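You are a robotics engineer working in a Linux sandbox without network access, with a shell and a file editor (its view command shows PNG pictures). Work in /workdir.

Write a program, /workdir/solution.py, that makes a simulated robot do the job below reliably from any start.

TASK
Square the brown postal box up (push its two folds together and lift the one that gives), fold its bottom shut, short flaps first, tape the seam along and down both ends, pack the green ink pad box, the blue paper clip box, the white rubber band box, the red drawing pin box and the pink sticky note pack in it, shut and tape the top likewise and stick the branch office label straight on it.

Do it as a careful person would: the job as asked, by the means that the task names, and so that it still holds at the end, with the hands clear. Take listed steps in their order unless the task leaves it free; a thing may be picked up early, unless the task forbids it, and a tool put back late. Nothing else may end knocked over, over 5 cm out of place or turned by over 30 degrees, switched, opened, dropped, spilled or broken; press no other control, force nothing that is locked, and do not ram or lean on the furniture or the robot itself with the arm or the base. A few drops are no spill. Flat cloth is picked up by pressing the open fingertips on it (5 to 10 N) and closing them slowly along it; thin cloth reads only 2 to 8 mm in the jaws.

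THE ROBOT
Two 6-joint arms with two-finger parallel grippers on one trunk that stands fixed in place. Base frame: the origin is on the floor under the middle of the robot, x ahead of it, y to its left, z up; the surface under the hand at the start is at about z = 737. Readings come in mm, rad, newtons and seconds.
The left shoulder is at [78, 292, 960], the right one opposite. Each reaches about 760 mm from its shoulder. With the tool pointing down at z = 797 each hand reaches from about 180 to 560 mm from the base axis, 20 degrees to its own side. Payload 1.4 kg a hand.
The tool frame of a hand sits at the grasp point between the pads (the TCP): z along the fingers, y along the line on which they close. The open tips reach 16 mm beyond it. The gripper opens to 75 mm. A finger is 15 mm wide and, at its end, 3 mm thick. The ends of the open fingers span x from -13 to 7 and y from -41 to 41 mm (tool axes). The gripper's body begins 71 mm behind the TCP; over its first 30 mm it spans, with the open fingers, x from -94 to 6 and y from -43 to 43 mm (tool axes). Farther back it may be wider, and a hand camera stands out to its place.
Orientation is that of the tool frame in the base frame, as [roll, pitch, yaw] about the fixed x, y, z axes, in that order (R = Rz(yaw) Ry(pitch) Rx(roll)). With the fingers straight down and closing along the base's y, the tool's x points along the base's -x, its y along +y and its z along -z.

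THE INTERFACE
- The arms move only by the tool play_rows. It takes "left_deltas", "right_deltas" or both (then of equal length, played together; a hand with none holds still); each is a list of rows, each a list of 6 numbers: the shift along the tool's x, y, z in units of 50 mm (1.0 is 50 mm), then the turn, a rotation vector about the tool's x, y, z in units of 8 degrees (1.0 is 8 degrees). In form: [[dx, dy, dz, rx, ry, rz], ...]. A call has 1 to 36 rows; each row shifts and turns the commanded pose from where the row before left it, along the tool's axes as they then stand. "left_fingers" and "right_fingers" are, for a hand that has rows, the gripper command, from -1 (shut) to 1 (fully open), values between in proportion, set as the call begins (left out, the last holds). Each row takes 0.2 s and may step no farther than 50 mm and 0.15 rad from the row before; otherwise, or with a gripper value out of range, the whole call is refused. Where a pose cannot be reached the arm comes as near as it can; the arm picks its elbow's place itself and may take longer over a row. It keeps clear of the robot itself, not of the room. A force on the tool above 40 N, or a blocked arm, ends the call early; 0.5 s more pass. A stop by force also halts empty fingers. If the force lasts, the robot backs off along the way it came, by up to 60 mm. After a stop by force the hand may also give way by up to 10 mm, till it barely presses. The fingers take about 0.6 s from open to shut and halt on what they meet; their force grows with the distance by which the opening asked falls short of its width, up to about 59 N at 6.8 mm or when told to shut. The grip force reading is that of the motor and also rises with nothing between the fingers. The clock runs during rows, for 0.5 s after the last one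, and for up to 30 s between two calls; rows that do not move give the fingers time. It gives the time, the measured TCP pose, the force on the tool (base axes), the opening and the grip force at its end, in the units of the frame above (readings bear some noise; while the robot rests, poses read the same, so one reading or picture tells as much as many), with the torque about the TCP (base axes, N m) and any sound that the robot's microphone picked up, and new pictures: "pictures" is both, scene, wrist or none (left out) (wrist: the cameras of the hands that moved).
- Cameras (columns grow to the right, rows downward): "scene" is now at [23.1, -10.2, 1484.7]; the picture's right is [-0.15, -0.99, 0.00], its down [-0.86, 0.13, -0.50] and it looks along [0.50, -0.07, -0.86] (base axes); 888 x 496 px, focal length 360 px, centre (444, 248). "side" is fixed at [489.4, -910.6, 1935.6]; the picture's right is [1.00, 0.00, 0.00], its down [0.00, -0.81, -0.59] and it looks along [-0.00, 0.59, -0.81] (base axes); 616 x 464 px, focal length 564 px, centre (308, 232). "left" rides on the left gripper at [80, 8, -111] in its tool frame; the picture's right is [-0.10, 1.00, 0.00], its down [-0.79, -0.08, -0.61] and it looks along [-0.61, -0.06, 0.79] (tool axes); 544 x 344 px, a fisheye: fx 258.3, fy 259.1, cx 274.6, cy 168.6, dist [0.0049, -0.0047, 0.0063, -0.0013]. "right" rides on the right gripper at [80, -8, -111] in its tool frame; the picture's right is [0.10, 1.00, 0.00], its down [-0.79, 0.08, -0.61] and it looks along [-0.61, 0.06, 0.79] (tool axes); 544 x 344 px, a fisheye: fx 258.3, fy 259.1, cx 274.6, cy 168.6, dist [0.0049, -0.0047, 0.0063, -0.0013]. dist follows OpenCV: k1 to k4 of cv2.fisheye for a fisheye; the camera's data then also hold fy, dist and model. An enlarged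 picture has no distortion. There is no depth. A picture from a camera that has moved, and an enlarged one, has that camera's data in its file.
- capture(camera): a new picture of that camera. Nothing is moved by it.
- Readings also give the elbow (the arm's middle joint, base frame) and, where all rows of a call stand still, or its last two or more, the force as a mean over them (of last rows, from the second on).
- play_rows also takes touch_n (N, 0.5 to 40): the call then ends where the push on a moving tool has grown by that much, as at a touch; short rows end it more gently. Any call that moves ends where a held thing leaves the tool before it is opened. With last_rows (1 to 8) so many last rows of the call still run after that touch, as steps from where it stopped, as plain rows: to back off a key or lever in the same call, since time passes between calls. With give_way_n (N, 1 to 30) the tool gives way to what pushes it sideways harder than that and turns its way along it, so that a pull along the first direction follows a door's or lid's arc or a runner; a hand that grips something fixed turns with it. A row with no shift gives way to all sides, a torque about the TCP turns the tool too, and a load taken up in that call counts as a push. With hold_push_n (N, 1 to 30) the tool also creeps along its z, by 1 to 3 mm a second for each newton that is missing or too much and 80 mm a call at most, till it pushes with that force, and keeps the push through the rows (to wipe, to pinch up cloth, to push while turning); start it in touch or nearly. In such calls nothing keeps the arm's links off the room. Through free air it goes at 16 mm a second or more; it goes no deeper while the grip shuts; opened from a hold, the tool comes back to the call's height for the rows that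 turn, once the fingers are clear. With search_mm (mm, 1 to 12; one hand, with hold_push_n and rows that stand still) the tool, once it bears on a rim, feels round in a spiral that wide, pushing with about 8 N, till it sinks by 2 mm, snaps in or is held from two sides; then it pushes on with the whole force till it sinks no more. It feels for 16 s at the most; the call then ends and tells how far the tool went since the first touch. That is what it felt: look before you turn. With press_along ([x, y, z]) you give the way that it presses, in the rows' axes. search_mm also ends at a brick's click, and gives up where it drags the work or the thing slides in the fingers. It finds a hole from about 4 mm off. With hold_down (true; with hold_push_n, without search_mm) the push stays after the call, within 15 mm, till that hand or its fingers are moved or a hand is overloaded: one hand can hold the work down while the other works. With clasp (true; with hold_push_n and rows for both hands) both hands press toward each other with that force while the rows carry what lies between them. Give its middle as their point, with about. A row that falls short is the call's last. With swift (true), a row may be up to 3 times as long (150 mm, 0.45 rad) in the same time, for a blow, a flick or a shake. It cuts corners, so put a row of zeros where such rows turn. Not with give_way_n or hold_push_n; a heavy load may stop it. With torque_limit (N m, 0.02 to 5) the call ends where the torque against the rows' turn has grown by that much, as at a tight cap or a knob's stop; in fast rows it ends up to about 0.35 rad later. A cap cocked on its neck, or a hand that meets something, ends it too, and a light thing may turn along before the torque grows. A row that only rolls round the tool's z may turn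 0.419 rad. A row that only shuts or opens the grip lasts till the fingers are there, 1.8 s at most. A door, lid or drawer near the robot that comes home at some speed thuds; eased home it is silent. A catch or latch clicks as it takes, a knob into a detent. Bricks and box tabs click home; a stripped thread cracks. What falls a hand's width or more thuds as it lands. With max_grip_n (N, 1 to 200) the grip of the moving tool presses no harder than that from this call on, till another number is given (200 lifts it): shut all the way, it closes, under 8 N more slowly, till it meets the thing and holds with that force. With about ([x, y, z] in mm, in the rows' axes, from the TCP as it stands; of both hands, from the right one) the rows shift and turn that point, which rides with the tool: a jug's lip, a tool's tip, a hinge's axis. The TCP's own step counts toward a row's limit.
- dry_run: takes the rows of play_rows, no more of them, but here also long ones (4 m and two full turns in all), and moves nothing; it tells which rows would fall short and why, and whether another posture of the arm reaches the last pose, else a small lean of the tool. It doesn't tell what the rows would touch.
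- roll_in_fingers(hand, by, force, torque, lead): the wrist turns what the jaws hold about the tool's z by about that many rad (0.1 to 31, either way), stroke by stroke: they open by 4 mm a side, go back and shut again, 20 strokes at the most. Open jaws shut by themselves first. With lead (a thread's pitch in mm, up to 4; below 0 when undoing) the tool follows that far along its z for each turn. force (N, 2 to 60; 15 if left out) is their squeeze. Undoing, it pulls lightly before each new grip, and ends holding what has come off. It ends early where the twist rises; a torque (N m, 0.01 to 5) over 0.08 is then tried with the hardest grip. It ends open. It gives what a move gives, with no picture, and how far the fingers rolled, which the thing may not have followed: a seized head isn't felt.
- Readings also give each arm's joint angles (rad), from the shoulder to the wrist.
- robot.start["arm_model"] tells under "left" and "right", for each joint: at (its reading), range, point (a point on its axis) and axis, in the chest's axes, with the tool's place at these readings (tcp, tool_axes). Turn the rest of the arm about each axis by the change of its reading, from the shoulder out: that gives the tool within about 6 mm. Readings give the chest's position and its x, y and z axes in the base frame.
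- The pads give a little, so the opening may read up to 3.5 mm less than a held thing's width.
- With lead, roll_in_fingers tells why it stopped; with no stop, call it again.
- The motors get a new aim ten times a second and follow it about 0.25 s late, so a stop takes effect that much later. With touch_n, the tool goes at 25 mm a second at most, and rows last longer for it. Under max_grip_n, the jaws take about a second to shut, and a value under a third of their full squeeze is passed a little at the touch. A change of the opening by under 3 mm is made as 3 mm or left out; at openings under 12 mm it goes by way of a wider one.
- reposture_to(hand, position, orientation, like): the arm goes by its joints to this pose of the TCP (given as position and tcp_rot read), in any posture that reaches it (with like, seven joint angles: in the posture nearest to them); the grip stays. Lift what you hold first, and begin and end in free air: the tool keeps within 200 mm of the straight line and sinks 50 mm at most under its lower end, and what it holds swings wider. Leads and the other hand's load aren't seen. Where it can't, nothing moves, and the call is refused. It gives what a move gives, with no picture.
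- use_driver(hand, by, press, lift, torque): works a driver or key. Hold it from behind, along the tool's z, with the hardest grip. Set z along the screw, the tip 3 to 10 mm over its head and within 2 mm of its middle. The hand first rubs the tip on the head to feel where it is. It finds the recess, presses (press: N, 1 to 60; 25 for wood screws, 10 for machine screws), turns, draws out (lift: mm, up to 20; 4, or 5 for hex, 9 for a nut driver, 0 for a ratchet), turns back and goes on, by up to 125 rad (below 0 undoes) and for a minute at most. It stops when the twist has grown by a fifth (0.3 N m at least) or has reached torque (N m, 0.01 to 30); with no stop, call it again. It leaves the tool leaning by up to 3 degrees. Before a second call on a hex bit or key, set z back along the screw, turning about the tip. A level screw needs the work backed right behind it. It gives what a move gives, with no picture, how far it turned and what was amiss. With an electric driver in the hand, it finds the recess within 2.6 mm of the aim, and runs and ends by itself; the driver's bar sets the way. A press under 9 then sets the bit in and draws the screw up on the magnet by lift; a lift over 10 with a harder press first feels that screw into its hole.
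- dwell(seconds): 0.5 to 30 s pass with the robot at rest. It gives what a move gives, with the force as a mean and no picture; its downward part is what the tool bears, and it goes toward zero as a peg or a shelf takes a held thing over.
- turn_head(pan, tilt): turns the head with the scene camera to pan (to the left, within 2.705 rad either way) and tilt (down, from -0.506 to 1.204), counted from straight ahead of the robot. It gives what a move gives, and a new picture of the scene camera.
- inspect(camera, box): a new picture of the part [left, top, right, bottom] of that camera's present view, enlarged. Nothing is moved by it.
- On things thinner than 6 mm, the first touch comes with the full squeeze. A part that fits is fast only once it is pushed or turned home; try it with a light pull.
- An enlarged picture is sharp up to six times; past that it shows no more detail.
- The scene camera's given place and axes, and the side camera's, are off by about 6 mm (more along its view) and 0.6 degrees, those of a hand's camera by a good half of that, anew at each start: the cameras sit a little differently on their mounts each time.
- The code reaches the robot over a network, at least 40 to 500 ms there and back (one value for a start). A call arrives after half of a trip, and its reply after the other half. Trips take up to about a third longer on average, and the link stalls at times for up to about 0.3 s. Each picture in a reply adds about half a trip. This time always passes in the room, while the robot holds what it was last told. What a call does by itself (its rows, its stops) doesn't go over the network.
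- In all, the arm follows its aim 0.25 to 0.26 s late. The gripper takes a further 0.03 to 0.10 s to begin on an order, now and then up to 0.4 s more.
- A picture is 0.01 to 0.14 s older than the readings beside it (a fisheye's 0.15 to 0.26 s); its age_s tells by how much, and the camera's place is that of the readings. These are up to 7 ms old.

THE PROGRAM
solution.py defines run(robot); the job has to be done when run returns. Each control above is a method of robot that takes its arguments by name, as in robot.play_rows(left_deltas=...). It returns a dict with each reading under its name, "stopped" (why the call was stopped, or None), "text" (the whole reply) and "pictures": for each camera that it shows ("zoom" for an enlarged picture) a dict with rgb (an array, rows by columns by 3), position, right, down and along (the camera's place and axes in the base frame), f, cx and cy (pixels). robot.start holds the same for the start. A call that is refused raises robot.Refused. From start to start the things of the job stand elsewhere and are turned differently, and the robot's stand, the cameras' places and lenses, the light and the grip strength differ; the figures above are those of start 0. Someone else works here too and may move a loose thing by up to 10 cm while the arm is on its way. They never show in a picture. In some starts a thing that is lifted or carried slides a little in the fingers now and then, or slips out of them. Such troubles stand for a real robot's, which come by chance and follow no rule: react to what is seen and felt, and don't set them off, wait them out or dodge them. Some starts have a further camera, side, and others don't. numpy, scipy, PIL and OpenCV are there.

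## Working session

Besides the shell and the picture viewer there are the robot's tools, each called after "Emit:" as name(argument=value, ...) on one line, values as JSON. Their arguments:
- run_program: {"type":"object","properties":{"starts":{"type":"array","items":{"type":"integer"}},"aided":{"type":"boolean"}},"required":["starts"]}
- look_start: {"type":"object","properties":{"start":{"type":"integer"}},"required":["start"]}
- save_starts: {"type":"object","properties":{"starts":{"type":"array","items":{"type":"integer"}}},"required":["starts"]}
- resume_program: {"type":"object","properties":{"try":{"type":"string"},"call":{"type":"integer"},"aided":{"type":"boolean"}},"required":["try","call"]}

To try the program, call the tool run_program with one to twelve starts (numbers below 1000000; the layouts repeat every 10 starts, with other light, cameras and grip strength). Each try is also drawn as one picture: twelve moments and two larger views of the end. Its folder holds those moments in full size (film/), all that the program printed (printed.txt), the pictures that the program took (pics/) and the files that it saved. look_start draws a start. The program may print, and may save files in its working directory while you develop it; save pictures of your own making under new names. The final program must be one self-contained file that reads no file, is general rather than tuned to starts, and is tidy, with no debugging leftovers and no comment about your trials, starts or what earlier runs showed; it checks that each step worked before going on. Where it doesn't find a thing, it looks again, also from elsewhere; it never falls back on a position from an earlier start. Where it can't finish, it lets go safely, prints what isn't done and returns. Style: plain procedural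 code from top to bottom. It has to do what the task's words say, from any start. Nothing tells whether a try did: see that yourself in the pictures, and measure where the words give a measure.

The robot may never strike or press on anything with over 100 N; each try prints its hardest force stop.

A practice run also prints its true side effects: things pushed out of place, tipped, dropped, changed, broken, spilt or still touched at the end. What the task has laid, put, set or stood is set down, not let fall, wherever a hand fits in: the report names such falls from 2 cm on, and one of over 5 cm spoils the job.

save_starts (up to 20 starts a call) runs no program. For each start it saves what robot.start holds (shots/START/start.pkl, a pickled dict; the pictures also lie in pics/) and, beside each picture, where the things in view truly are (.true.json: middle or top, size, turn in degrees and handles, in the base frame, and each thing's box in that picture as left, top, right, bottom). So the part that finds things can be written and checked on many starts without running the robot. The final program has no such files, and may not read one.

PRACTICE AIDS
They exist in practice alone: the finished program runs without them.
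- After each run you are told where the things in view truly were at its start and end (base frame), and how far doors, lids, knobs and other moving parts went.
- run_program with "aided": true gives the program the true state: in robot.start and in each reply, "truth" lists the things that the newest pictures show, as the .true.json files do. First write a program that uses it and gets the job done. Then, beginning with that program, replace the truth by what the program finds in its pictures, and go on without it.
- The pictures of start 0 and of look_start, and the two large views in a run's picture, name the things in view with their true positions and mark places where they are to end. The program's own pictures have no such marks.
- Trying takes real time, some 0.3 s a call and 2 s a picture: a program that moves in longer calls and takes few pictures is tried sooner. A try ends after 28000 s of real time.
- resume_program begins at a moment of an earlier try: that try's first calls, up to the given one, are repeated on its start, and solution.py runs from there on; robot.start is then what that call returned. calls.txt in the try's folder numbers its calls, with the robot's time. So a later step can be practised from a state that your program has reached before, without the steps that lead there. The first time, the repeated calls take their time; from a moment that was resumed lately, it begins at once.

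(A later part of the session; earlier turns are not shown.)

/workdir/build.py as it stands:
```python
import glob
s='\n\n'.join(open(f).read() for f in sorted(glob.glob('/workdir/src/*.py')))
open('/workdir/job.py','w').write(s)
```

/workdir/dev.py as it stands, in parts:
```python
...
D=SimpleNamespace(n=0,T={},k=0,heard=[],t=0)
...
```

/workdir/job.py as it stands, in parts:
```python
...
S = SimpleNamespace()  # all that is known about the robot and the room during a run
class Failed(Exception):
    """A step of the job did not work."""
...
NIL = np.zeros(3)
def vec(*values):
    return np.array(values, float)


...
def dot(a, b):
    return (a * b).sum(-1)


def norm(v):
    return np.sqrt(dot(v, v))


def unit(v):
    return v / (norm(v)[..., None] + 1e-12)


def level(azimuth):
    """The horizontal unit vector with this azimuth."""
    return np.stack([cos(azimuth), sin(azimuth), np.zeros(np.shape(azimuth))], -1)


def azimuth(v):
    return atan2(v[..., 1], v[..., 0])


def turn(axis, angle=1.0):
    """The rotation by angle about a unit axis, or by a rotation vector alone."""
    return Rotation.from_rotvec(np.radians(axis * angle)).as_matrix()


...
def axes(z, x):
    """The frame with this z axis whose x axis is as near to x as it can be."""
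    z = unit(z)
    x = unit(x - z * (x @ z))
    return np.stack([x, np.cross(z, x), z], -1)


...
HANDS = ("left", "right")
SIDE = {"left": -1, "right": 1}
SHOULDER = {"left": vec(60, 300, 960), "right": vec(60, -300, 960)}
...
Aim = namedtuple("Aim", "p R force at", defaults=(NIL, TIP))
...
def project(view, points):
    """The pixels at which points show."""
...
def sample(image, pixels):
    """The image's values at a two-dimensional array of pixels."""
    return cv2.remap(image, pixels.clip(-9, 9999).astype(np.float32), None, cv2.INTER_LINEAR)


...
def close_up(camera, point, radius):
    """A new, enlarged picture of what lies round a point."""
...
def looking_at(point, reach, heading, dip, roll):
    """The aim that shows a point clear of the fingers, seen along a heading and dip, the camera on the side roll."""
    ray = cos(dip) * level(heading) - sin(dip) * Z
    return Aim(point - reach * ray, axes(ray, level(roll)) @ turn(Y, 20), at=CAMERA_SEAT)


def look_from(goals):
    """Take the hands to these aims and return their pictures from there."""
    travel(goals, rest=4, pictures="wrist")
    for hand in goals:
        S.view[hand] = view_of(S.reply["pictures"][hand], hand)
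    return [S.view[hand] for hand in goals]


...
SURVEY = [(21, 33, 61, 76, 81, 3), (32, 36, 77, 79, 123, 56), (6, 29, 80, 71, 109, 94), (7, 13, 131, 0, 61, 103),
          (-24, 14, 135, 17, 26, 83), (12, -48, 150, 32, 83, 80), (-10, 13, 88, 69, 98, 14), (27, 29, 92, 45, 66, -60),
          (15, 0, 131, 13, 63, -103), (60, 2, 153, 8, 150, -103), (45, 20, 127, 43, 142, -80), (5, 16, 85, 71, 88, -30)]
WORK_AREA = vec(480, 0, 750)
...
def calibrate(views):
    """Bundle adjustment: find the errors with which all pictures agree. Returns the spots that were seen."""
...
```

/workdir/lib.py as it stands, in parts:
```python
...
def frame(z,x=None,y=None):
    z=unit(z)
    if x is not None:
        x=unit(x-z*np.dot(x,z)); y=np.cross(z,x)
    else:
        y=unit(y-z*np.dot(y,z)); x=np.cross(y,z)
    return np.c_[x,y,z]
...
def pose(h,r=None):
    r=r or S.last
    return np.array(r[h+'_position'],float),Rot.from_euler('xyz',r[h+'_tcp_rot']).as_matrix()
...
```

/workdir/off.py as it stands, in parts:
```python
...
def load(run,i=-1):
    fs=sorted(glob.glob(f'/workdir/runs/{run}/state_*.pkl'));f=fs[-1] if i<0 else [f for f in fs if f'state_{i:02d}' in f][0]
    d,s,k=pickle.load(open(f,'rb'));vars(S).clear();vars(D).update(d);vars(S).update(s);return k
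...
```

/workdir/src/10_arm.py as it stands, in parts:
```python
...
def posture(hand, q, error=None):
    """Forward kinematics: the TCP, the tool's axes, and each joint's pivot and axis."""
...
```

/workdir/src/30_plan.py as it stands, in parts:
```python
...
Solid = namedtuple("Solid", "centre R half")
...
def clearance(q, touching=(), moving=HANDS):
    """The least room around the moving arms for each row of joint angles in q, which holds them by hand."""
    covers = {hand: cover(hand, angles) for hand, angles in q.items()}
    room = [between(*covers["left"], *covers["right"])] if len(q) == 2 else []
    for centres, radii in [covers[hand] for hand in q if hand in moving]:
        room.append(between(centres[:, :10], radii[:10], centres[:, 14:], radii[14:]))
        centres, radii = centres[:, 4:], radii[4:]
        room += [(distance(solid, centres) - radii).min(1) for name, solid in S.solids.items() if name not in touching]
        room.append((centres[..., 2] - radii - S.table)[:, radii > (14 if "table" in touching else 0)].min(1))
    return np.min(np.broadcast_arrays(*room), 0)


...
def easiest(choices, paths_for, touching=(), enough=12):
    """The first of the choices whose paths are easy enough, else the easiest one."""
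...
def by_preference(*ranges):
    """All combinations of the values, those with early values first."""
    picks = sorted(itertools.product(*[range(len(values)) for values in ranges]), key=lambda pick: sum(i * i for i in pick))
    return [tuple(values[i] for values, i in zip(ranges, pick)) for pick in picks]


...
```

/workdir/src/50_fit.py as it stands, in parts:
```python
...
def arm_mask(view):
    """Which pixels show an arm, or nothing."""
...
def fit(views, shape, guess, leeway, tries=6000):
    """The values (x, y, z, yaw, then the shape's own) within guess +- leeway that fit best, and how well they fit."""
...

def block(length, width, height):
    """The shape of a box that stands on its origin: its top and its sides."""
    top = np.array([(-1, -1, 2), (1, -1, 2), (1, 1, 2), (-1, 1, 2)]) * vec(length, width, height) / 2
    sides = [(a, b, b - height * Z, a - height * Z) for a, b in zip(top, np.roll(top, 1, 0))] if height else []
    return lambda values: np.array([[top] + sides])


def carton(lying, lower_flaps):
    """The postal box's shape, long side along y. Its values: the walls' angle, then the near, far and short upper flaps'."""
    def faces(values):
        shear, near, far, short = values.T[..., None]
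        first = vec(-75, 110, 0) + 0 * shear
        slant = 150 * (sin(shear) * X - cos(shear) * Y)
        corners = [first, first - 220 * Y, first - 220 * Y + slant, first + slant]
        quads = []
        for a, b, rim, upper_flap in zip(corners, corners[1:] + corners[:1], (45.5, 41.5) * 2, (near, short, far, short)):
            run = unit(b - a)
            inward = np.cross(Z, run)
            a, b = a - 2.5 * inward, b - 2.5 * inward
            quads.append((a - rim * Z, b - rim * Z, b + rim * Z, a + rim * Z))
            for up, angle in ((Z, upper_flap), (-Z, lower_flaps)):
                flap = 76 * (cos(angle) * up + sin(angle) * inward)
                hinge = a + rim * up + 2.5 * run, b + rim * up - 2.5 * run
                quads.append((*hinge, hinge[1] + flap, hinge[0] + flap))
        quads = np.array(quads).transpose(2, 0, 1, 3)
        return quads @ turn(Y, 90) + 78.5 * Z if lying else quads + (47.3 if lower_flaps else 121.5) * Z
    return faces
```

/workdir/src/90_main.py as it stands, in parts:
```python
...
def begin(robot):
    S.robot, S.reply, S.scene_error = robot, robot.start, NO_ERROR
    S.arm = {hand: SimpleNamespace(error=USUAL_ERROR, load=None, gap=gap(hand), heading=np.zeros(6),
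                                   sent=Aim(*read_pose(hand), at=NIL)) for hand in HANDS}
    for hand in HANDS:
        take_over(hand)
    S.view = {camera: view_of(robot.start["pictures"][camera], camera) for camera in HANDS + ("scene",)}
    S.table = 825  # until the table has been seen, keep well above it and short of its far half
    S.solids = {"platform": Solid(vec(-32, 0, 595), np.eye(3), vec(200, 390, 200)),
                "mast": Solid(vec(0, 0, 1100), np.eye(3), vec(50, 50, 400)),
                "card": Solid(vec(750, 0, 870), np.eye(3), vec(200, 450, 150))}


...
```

View /workdir/v/a.png

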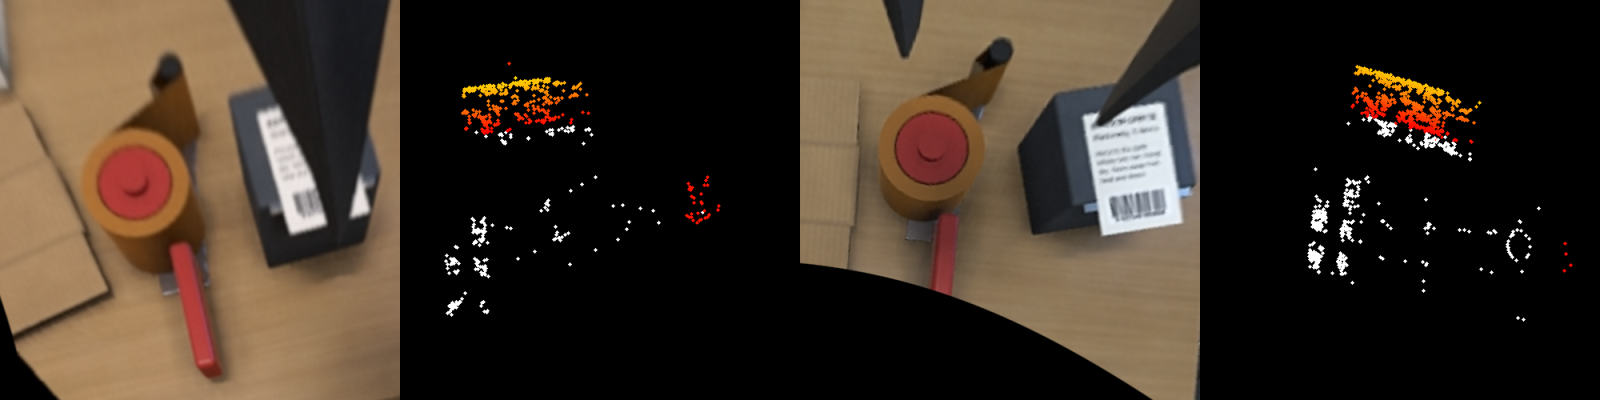

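```bash
cd /workdir; python3 - <<'E'
s=open('src/50_fit.py').read()
a=s.index('def block(');b=s.index('def carton(')
carton=s[b:];open('src/50_fit.py','w').write(s[:a].rstrip()+'\n')
open('src/55_things.py','w').write('''# ---------------------------------------------------------------- finding the things

def block(x, y, length, width, bottom, top):
    """The top and the sides of an upright block."""
    lid = vec(x, y, top) + np.array([(-1, -1, 0), (1, -1, 0), (1, 1, 0), (-1, 1, 0)]) * vec(length, width, 0) / 2
    drop = (top - bottom) * Z
    return [lid] + [np.array([a, b, b - drop, a - drop]) for a, b in zip(lid, np.roll(lid, 1, 0)) if top > bottom]


def circle(centre, radius):
    return centre + 1.02 * radius * level(np.arange(0, 360, 30))


def ring(centre, radius):
    """A thin ring, as faces."""
    inner, outer = circle(centre, radius - 0.3), circle(centre, radius + 0.3)
    return [np.array([inner[i - 1], inner[i], outer[i], outer[i - 1]]) for i in range(len(inner))]


# A thing in its own frame: its tint, the patches that have this tint, its faces and the blocks that it fills.
# A tint is log(red / green) and log(blue / green) less those of the table's wood.
Thing = namedtuple("Thing", "name tint patches faces blocks")
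RED, WHITE = (0.72, 0.24), (-0.18, 0.28)


def packet(name, tint, length, width, height):
    faces = block(0, 0, length, width, 0, height)
    return Thing(name, tint, faces[:1], faces, [(0, 0, length, width, 0, height)])


GREEN_BOX = packet("green ink pad box", (-0.8, -0.08), 84, 52, 22)
BLUE_BOX = packet("blue paper clip box", (-0.52, 0.76), 72, 46, 26)
WHITE_BOX = packet("white rubber band box", WHITE, 70, 48, 30)
RED_BOX = packet("red drawing pin box", RED, 60, 44, 28)
PINK_PACK = packet("pink sticky note pack", (0.27, 0.46), 52, 40, 32)
GOODS = (GREEN_BOX, BLUE_BOX, WHITE_BOX, RED_BOX, PINK_PACK)
BOARD_HEIGHT = 8
HUB, HANDLE = vec(36.5, 8.5, 54), (-93.5, -17.7, 120, 20, 12, 46)
GUN = Thing("tape gun", RED, [circle(HUB, 36), block(*HANDLE)[0]], block(*HANDLE) + ring(HUB, 36) + ring(HUB, 54),
            [HANDLE, (36.5, 8.5, 104, 104, 0, 58), (115, -35, 76, 54, 0, 56)])
FEEDER = (26, 0, 118, 120, 0, 74)
LABEL = Thing("branch office label", WHITE, block(0, 0, 114, 76, 75, 75), block(0, 0, 114, 76, 75, 75), [FEEDER, (0, 0, 114, 76, 70, 76)])


'''+carton+'''

def spot_on(place, point):
    """A point of a thing's own frame in the base frame; a place is x, y, z and yaw."""
    return place[:3] + point @ turn(Z, place[3]).T


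def aim_on(place, aim):
    """An aim of a thing's own frame in the base frame."""
    R = turn(Z, place[3])
    return Aim(place[:3] + R @ aim.p, R @ aim.R, R @ aim.force, aim.at)


def paths_on(place, paths):
    return {hand: [aim_on(place, aim) for aim in aims] for hand, aims in paths.items()}


def solids_of(blocks, place):
    return [Solid(spot_on(place, vec(x, y, (bottom + top) / 2)), turn(Z, place[3]), vec(length, width, top - bottom) / 2)
            for x, y, length, width, bottom, top in blocks]


def note(thing, place):
    S.place[thing.name], S.solids[thing.name] = place, solids_of(thing.blocks, place)


def note_box(**changes):
    """Record the postal box's place, stance or angles, and the room that it now takes."""
    vars(S.box).update(changes)
    corners = carton(S.box.lying, S.box.lower_flaps)(S.box.angles[None]).reshape(-1, 3)
    low, high = corners.min(0), corners.max(0)
    S.solids["box"] = solids_of([(*(low + high)[:2] / 2, *(high - low)[:2], low[2], high[2])], S.box.place)


def tints(view):
    """Each pixel's tint and, third, its brightness, all against the wood and card in the picture."""
    tone = cv2.transform(np.log(cv2.blur(view.rgb, (3, 3)) + np.float32(10)), np.array([(1, -1, 0), (0, -1, 1), [1 / 3] * 3]))
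    wood = (abs(tone[..., 0] - 0.2) < 0.13) & (abs(tone[..., 1] + 0.33) < 0.18)
    return tone - (np.median(tone[wood], 0) if wood.any() else np.float32([0.19, -0.32, 4.85]))


def likeness(view, tint):
    """How much each pixel looks like a tint, from 0 to 1."""
    tone = tints(view)
    if tint == WHITE:
        return np.exp(-(norm(tone[..., :2] - tint) / 0.13) ** 2) * np.clip(3 * tone[..., 2] + 0.7, 0, 1)
    strength = np.clip(tone[..., :2] @ tint / dot(vec(*tint), tint), 0.65, 1.4)
    return np.exp(-(norm(tone[..., :2] - strength[..., None] * tint) / 0.16) ** 2)


def best_views(views, point, count):
    """The views that show most of what is round a point, and largest."""
    def worth(view):
        pixels = project(view, circle(point, 35)[None])
        return sample(np.float32(~arm_mask(view)), pixels).mean() ** 3 * cv2.contourArea(np.float32(pixels[0])) ** 0.5
    return sorted(views, key=worth)[-count:]


def find(thing, views, near, reach, rise=3):
    """The place of a thing within reach of a point on its ground, or None if the pictures do not show it."""
    steps = np.arange(-reach - 170, reach + 170, 2)
    grid = near + steps[:, None, None] * Y + steps[:, None] * X
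    raised = grid + np.mean([patch[0, 2] for patch in thing.patches]) * Z
    votes = seen = 0
    for view in views:
        shown = ~arm_mask(view)
        laid = sample(np.float32(np.dstack([likeness(view, thing.tint) * shown, shown])), project(view, raised))
        steepness = unit(view.p - raised)[..., 2] ** 2
        votes, seen = votes + laid[..., 0] * steepness, seen + laid[..., 1] * steepness
    votes = np.float32(votes / (seen + 0.05))
    best, guess = 0.25, None
    for yaw in range(-180, 180, 6) if thing is GUN else range(-90, 90, 6):
        inside = np.zeros((171, 171), np.float32)
        for patch in thing.patches:
            cv2.fillConvexPoly(inside, np.int32(spot_on(vec(171, 171, 0, yaw), patch)[:, :2] / 2), 1)
        around = cv2.dilate(inside, np.ones((13, 13))) - inside
        match = cv2.filter2D(votes, -1, inside / inside.sum() - around / around.sum()) * (norm(grid - near) <= reach)
        if match.max() > best:
            best, guess = match.max(), np.r_[grid.reshape(-1, 3)[match.argmax()], yaw]
    if guess is None:
        return None
    chosen = best_views(views, spot_on(guess, thing.patches[0].mean(0)), 5)
    place, quality = fit(chosen, lambda values: np.array([thing.faces]), guess, vec(5 + rise, 5 + rise, rise, 7), 300)
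    print("   find", thing.name, place, "match %.2f quality %.2f" % (best, quality))  # DEV
    return place if quality > 0.12 else None


def viewpoint(hand, point, reach, attempt=0):
    """An aim from which a hand sees a point; each further attempt gives another one."""
    ahead = azimuth(point - SHOULDER[hand])

    def paths(choice):
        dip, swing, roll, back = choice
        heading = ahead + SIDE[hand] * swing + (0, 25, -25)[attempt % 3]
        return {hand: [looking_at(point, reach + back + 40 * attempt, heading, dip, heading + 180 + SIDE[hand] * roll)]}
    return paths(easiest(by_preference((66, 58, 50, 42, 34, 26), (0, -15, 15, -30), (0, -30, 30), (0, 40, 80)), paths, enough=15))[hand][0]


def look_for(thing, hand, attempts=3):
    """Find a thing anew near where it was last seen, from several sides if need be."""
    last = S.place[thing.name]
    for attempt in range(attempts):
        views = look_from({hand: viewpoint(hand, last[:3] + 40 * Z, 290, attempt)})
        place = find(thing, views + [close_up("scene", last[:3], 240)], last[:3], 130 + 60 * attempt)
        if place is not None:
            return note(thing, place)
    raise Failed(f"the {thing.name} was not found")


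def fit_box(views, leeway, reach=110, spin=30):
    """Fit the postal box to the pictures; leeway is that of its angles. Tells whether it was found."""
    guess = np.r_[S.box.place[:2], S.table, S.box.place[3], S.box.angles]
    values, quality = fit(views, carton(S.box.lying, S.box.lower_flaps), guess, np.r_[reach, reach, 3, spin, leeway], int(reach * spin * 2))
    print("   box", values, "moved", values[:4] - guess[:4], "quality %.2f" % quality)  # DEV
    if quality > 0.12:
        note_box(place=values[:4], angles=values[4:])
    return quality > 0.12


def look_at_box(leeway=(0, 0, 0, 0), hands=HANDS):
    """Find the postal box anew, from several sides if need be."""
    for attempt in range(3):
        middle = S.solids["box"][0].centre
        views = look_from({hand: viewpoint(hand, middle, 380, attempt) for hand in hands})
        if fit_box(views + [close_up("scene", middle, 240)], leeway, 110 + 30 * attempt, 30 + 20 * attempt):
            return
    raise Failed("the postal box was not found as it should stand")


def card_solid(points):
    """The leaning instruction card, from the spots that stand high over the table."""
    points = points[(points[:, 2] > S.table + 90) & (points[:, 0] > 450)]
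    if len(points) < 20:
        return S.solids["card"]
    trios = np.random.default_rng(0).choice(points, (300, 3))
    normals = unit(np.cross(trios[:, 1] - trios[:, 0], trios[:, 2] - trios[:, 0]) + 1e-6)
    on_plane = abs(dot(points - trios[:, :1], normals[:, None])) < 6
    points = points[on_plane[on_plane.sum(1).argmax()]]
    R = axes(np.linalg.svd(points - points.mean(0))[2][2], Z)
    low, high = (points @ R).min(0) - vec(130, 30, 3), (points @ R).max(0) + vec(30, 30, 3)
    face = Solid(R @ (low + high) / 2, R, (high - low) / 2)
    back = R[:, 2] * np.sign(R[0, 2])
    return [face._replace(centre=face.centre + 60 * back, half=face.half + 60 * Z)]


def survey():
    """Look round with both hands, calibrate, and find everything on the table."""
    views = []
    for angles in SURVEY:
        poses = {hand: posture(hand, vec(*angles)) for hand in HANDS}
        views += look_from({hand: Aim(pose.p, pose.R, at=NIL) for hand, pose in poses.items()})
        if angles[1] < 0:  # with the arms drawn back, the scene camera sees most
            views += [close_up("scene", WORK_AREA + side * Y, 300) for side in (-250, 250)]
    S.views = views  # DEV
    take_stock(views, calibrate(views))


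def take_stock(views, points):
    """Find the table, the things of the job and what stands round them in the survey's pictures."""
    low = points[abs(points[:, 2] - WORK_AREA[2] - 10) < 60, 2]
    ground = np.r_[WORK_AREA[:2], np.percentile(low, 70) - 36]
    for thing in (GREEN_BOX, BLUE_BOX, PINK_PACK, RED_BOX, WHITE_BOX, GUN, LABEL):
        known = [S.place[good.name][:3] for good in GOODS if good.name in S.place]
        near, reach = (np.mean(known, 0), 220) if known and thing in GOODS else (ground + BOARD_HEIGHT * Z * (thing in GOODS), 680)
        place = find(thing, views, near, reach, rise=12)
        if place is None:
            raise Failed(f"the {thing.name} was not found")
        note(thing, place)
    S.table = np.median([S.place[good.name][2] - BOARD_HEIGHT for good in GOODS] + 2 * [S.place[GUN.name][2], S.place[LABEL.name][2]])
    S.solids["card"] = card_solid(points)
    goods = np.array([S.place[good.name] for good in GOODS])
    board = np.r_[goods[:, :2].mean(0), S.table, np.median(goods[:, 3])]
    S.solids["wall"] = solids_of([(0, 410, 2000, 400, -500, 1000)], board)  # the room may end not far beyond the goods
    S.box = SimpleNamespace(place=vec(*(0.6 * board + 0.4 * S.place[GUN.name])[:3], 0), lying=True, lower_flaps=0, angles=vec(2, 0, 0, 0))
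    if not fit_box(best_views(views, S.box.place[:3] - 75 * Y, 5), (0, 0, 0, 0), 200, 45):
        raise Failed("the flat postal box was not found")
    # What lies on the table shows how far it reaches at least.
    feet = [spot_on(S.box.place, carton(True, 0)(S.box.angles[None]).reshape(-1, 3))]
    feet += [spot_on(S.place[thing.name], np.vstack(thing.faces)) for thing in GOODS + (GUN, LABEL)]
    S.table_top = cv2.convexHull(np.float32(np.vstack(feet)[:, :2]))
''')
s=open('src/30_plan.py').read()
s=s.replace("for name, solid in S.solids.items() if name not in touching]","for name in S.solids if name not in touching for solid in S.solids[name]]")
open('src/30_plan.py','w').write(s)
s=open('src/90_main.py').read()
a=s.index('    S.solids = ')
s=s[:a]+'''    S.solids = {"robot": solids_of([(-32, 0, 400, 780, 0, 795), (0, 0, 100, 100, 0, 1500)], np.zeros(4)),
                "card": solids_of([(750, 0, 400, 900, 0, 1020)], np.zeros(4))}
    S.place = {}


STEPS = [("looking round", survey)]
'''
open('src/90_main.py','w').write(s)
E
python3 build.py; cat > t1.py <<'E'
from off import *
for s in(1,4,8,9):
    load(f'000_s{s}');S.place={};S.solids={"robot": solids_of([(-32, 0, 400, 780, 0, 795), (0, 0, 100, 100, 0, 1500)], np.zeros(4))}
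    t=time.time();take_stock(S.views,S.points);print(s,round(time.time()-t),'table',S.table,D.T['goods board']['centre'][2]-4,S.solids['card'][0].centre,S.solids['card'][0].half)
E
python3 t1.py
```

```text
   find green ink pad box [450.2 480.8 749.9   3.7] match 0.60 quality 0.43
   find blue paper clip box [339.6 470.8 752.9   2.5] match 0.66 quality 0.42
   find pink sticky note pack [429.8 387.  751.1   4.4] match 0.72 quality 0.31
   find red drawing pin box [341.2 379.9 753.8   3. ] match 0.55 quality 0.36
   find white rubber band box [523.7 392.6 752.1   4.1] match 0.78 quality 0.36
   find tape gun [ 571.9 -170.3  742.8   13.2] match 0.63 quality 0.32
   find branch office label [ 597.2 -332.5  745.8   15.8] match 0.80 quality 0.53
   box [529.3 186.9 745.4  24.6   2.    0.    0.    0. ] moved [50.4  1.7  1.3 24.6] quality 0.26
1 31 table 744.1092538663235 744.0 [876.1 248.1 849.5] [185.5 233.1  68.5]
   find green ink pad box [449.1 493.5 762.   23. ] match 0.31 quality 0.00Traceback (most recent call last):
  File "/workdir/t1.py", line 4, in <module>
    t=time.time();take_stock(S.views,S.points);print(s,round(time.time()-t),'table',S.table,D.T['goods board']['centre'][2]-4,S.solids['card'][0].centre,S.solids['card'][0].half)
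                  ~~~~~~~~~~^^^^^^^^^^^^^^^^^^
  File "/workdir/job.py", line 985, in take_stock
    raise Failed(f"the {thing.name} was not found")
job.Failed: the green ink pad box was not found
```

```bash
cd /workdir && ls && wc -l src/*.py && cat build.py dev.py wrapper.py off.py t1.py outs.sh last.sh
```

```text
__pycache__
build.py
dev.py
exp.py
job.py
last.sh
lib.py
mock.py
mont.py
off.py
old
outs.sh
pics
runs
shots
solution.py
src
start0
t1.py
v
wrapper.py
   80 src/00_basics.py
  102 src/10_arm.py
  123 src/20_motion.py
  118 src/30_plan.py
   97 src/40_camera.py
  112 src/45_survey.py
  108 src/50_fit.py
  244 src/55_things.py
   16 src/90_main.py
 1000 total
import glob
s='\n\n'.join(open(f).read() for f in sorted(glob.glob('/workdir/src/*.py')))
open('/workdir/job.py','w').write(s)
"""dev harness: runs job.STEPS with truth logging, state pickles (auto resume) and hooks from exp.py"""
import sys,os,glob,pickle,contextlib,traceback,shutil,time,copy
import job
from job import *
from PIL import Image
np.set_printoptions(precision=1,suppress=True,linewidth=220)
D=SimpleNamespace(n=0,T={},k=0,heard=[],t=0)
class Proxy:
    def __init__(s,r): s.r=r;s.start=r.start;s.Refused=r.Refused
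    def __getattr__(s,name):
        def f(**k):
            r=getattr(s.r,name)(**k);D.n+=1;note(r)
            if r.get('stopped'): print(D.n,'STOPPED',r['stopped'])
            odd=[l for l in r['text'].split('\n') if 'reach' in l or 'short' in l or 'clear' in l]
            if odd: print(D.n,'TEXT',odd)
            if r.get('heard'): D.heard.append((D.n,r['heard']))
            return r
        return f
def note(r):
    D.t=r.get('time_s',D.t)
    for t in r.get('truth',[]) or []: D.T[t['name'].replace('brown postal box ','')]=dict(t,n=D.n)
def save(i):
    pickle.dump((vars(D),{k:v for k,v in vars(S).items() if k!='robot'},i),open(f'state_{i:02d}_{D.n}_t{D.t}.pkl','wb'))
def main(robot):
    import exp
    P=Proxy(robot);first=0;t=robot.start.get('time_s',1)
    if t>0:
        fs=[f for f in glob.glob('/workdir/runs/*/state_*_t*.pkl') if abs(float(f.split('_t')[-1][:-4])-t)<.06]
        for f in sorted(fs,key=os.path.getmtime)[::-1]:
            d,s,first=pickle.load(open(f,'rb'))
            if 'left_position' not in robot.start or norm(vec(*s['reply']['left_position'])-robot.start['left_position'])<3: break
        vars(D).update(d);vars(S).update(s);S.robot=P;print('resumed',f)
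    else: note(robot.start);job.begin(P)
    steps=exp.setup(list(job.STEPS))
    for i,(name,fn,*a) in enumerate(steps):
        if i<first: continue
        if i>first: save(i)
        print(f'== {i} {name} call {D.n} t {D.t}');fn(*a)
    save(len(steps));print('== end call',D.n,'t',D.t)
def run(robot):
    shutil.copy('/workdir/exp.py','exp.txt');shutil.copy('/workdir/job.py','job.txt')
    with open('out.txt','w',buffering=1) as f, contextlib.redirect_stdout(f):
        try: main(robot)
        except Exception: print(D.n,D.t,''.join(traceback.format_exc().splitlines(True)[7:])[-900:])
        if D.heard: print('heard',[(n,str(h)[:40]) for n,h in D.heard][-12:])
import sys,os; sys.path.insert(0,'/workdir'); sys.dont_write_bytecode=True
os.environ.setdefault('OMP_NUM_THREADS','1')
import dev
def run(robot): dev.run(robot)
"""offline helpers"""
import sys,glob,os;sys.path.insert(0,'/workdir')
from dev import *
import dev,job
def load(run,i=-1):
    fs=sorted(glob.glob(f'/workdir/runs/{run}/state_*.pkl'));f=fs[-1] if i<0 else [f for f in fs if f'state_{i:02d}' in f][0]
    d,s,k=pickle.load(open(f,'rb'));vars(S).clear();vars(D).update(d);vars(S).update(s);return k
def sheet(ims,cols,name='a',w=None):
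    ims=[cv2.resize(i,(w,int(i.shape[0]*w/i.shape[1])),interpolation=cv2.INTER_AREA) if w else i for i in ims]
    H=max(i.shape[0] for i in ims);W=max(i.shape[1] for i in ims);M=np.zeros((H*-(-len(ims)//cols),W*cols,3),np.uint8)
    for k,i in enumerate(ims): M[k//cols*H:k//cols*H+i.shape[0],k%cols*W:k%cols*W+i.shape[1]]=i if i.ndim==3 else i[...,None]
    Image.fromarray(M).save(f'/workdir/v/{name}.png')
def patch_views():
    V=S.views
    for i,v in enumerate(V):
        if hasattr(v,'covers'): continue
        k=(i if v.camera!='scene' else 10)//2*2;v.covers=[cover(h,V[k+j].q[None]) for j,h in enumerate(HANDS)]
        if v.camera!='scene': v.meant=posture(v.camera,v.q)
def draw(v,shape,values,im=None,col=(0,255,255),crop=0):
    im=v.rgb.copy() if im is None else im;F=placed(shape(values[None,4:]),values[None])[0]
    P=F.reshape(-1,1,3)+(np.roll(F,1,1)-F).reshape(-1,1,3)*np.linspace(0,1,12)[:,None];u=project(v,P)[~hidden(v,P,F)]
    for p in u.round().astype(int): cv2.circle(im,tuple(map(int,p)),0 if v.bend is not None else 1,col,-1)
    if crop:
        c=(u.max(0)+u.min(0))/2;s=crop/(np.ptp(u,axis=0).max()*1.25+10);im=cv2.warpAffine(im,np.c_[np.eye(2)*s,crop/2-c*s],(crop,crop))
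    return im
from off import *
for s in(1,4,8,9):
    load(f'000_s{s}');S.place={};S.solids={"robot": solids_of([(-32, 0, 400, 780, 0, 795), (0, 0, 100, 100, 0, 1500)], np.zeros(4))}
    t=time.time();take_stock(S.views,S.points);print(s,round(time.time()-t),'table',S.table,D.T['goods board']['centre'][2]-4,S.solids['card'][0].centre,S.solids['card'][0].half)
#!/bin/bash
# outs.sh [tail n]: out.txt of all starts of the newest run
n=$(ls /workdir/runs | tail -1 | cut -d_ -f1); for d in /workdir/runs/${n}_*; do echo "## $(basename $d)"; tail -${1:-200} $d/out.txt; done
#!/bin/bash
# last.sh cols width glob...
d=$(ls -dt /workdir/runs/*/ | head -1); cd $d; echo $d; cat out.txt
if [ $# -gt 0 ]; then c=$1; w=$2; shift; shift; python3 /workdir/mont.py /workdir/v/a.png $c $w $(ls -tr $@); fi
```

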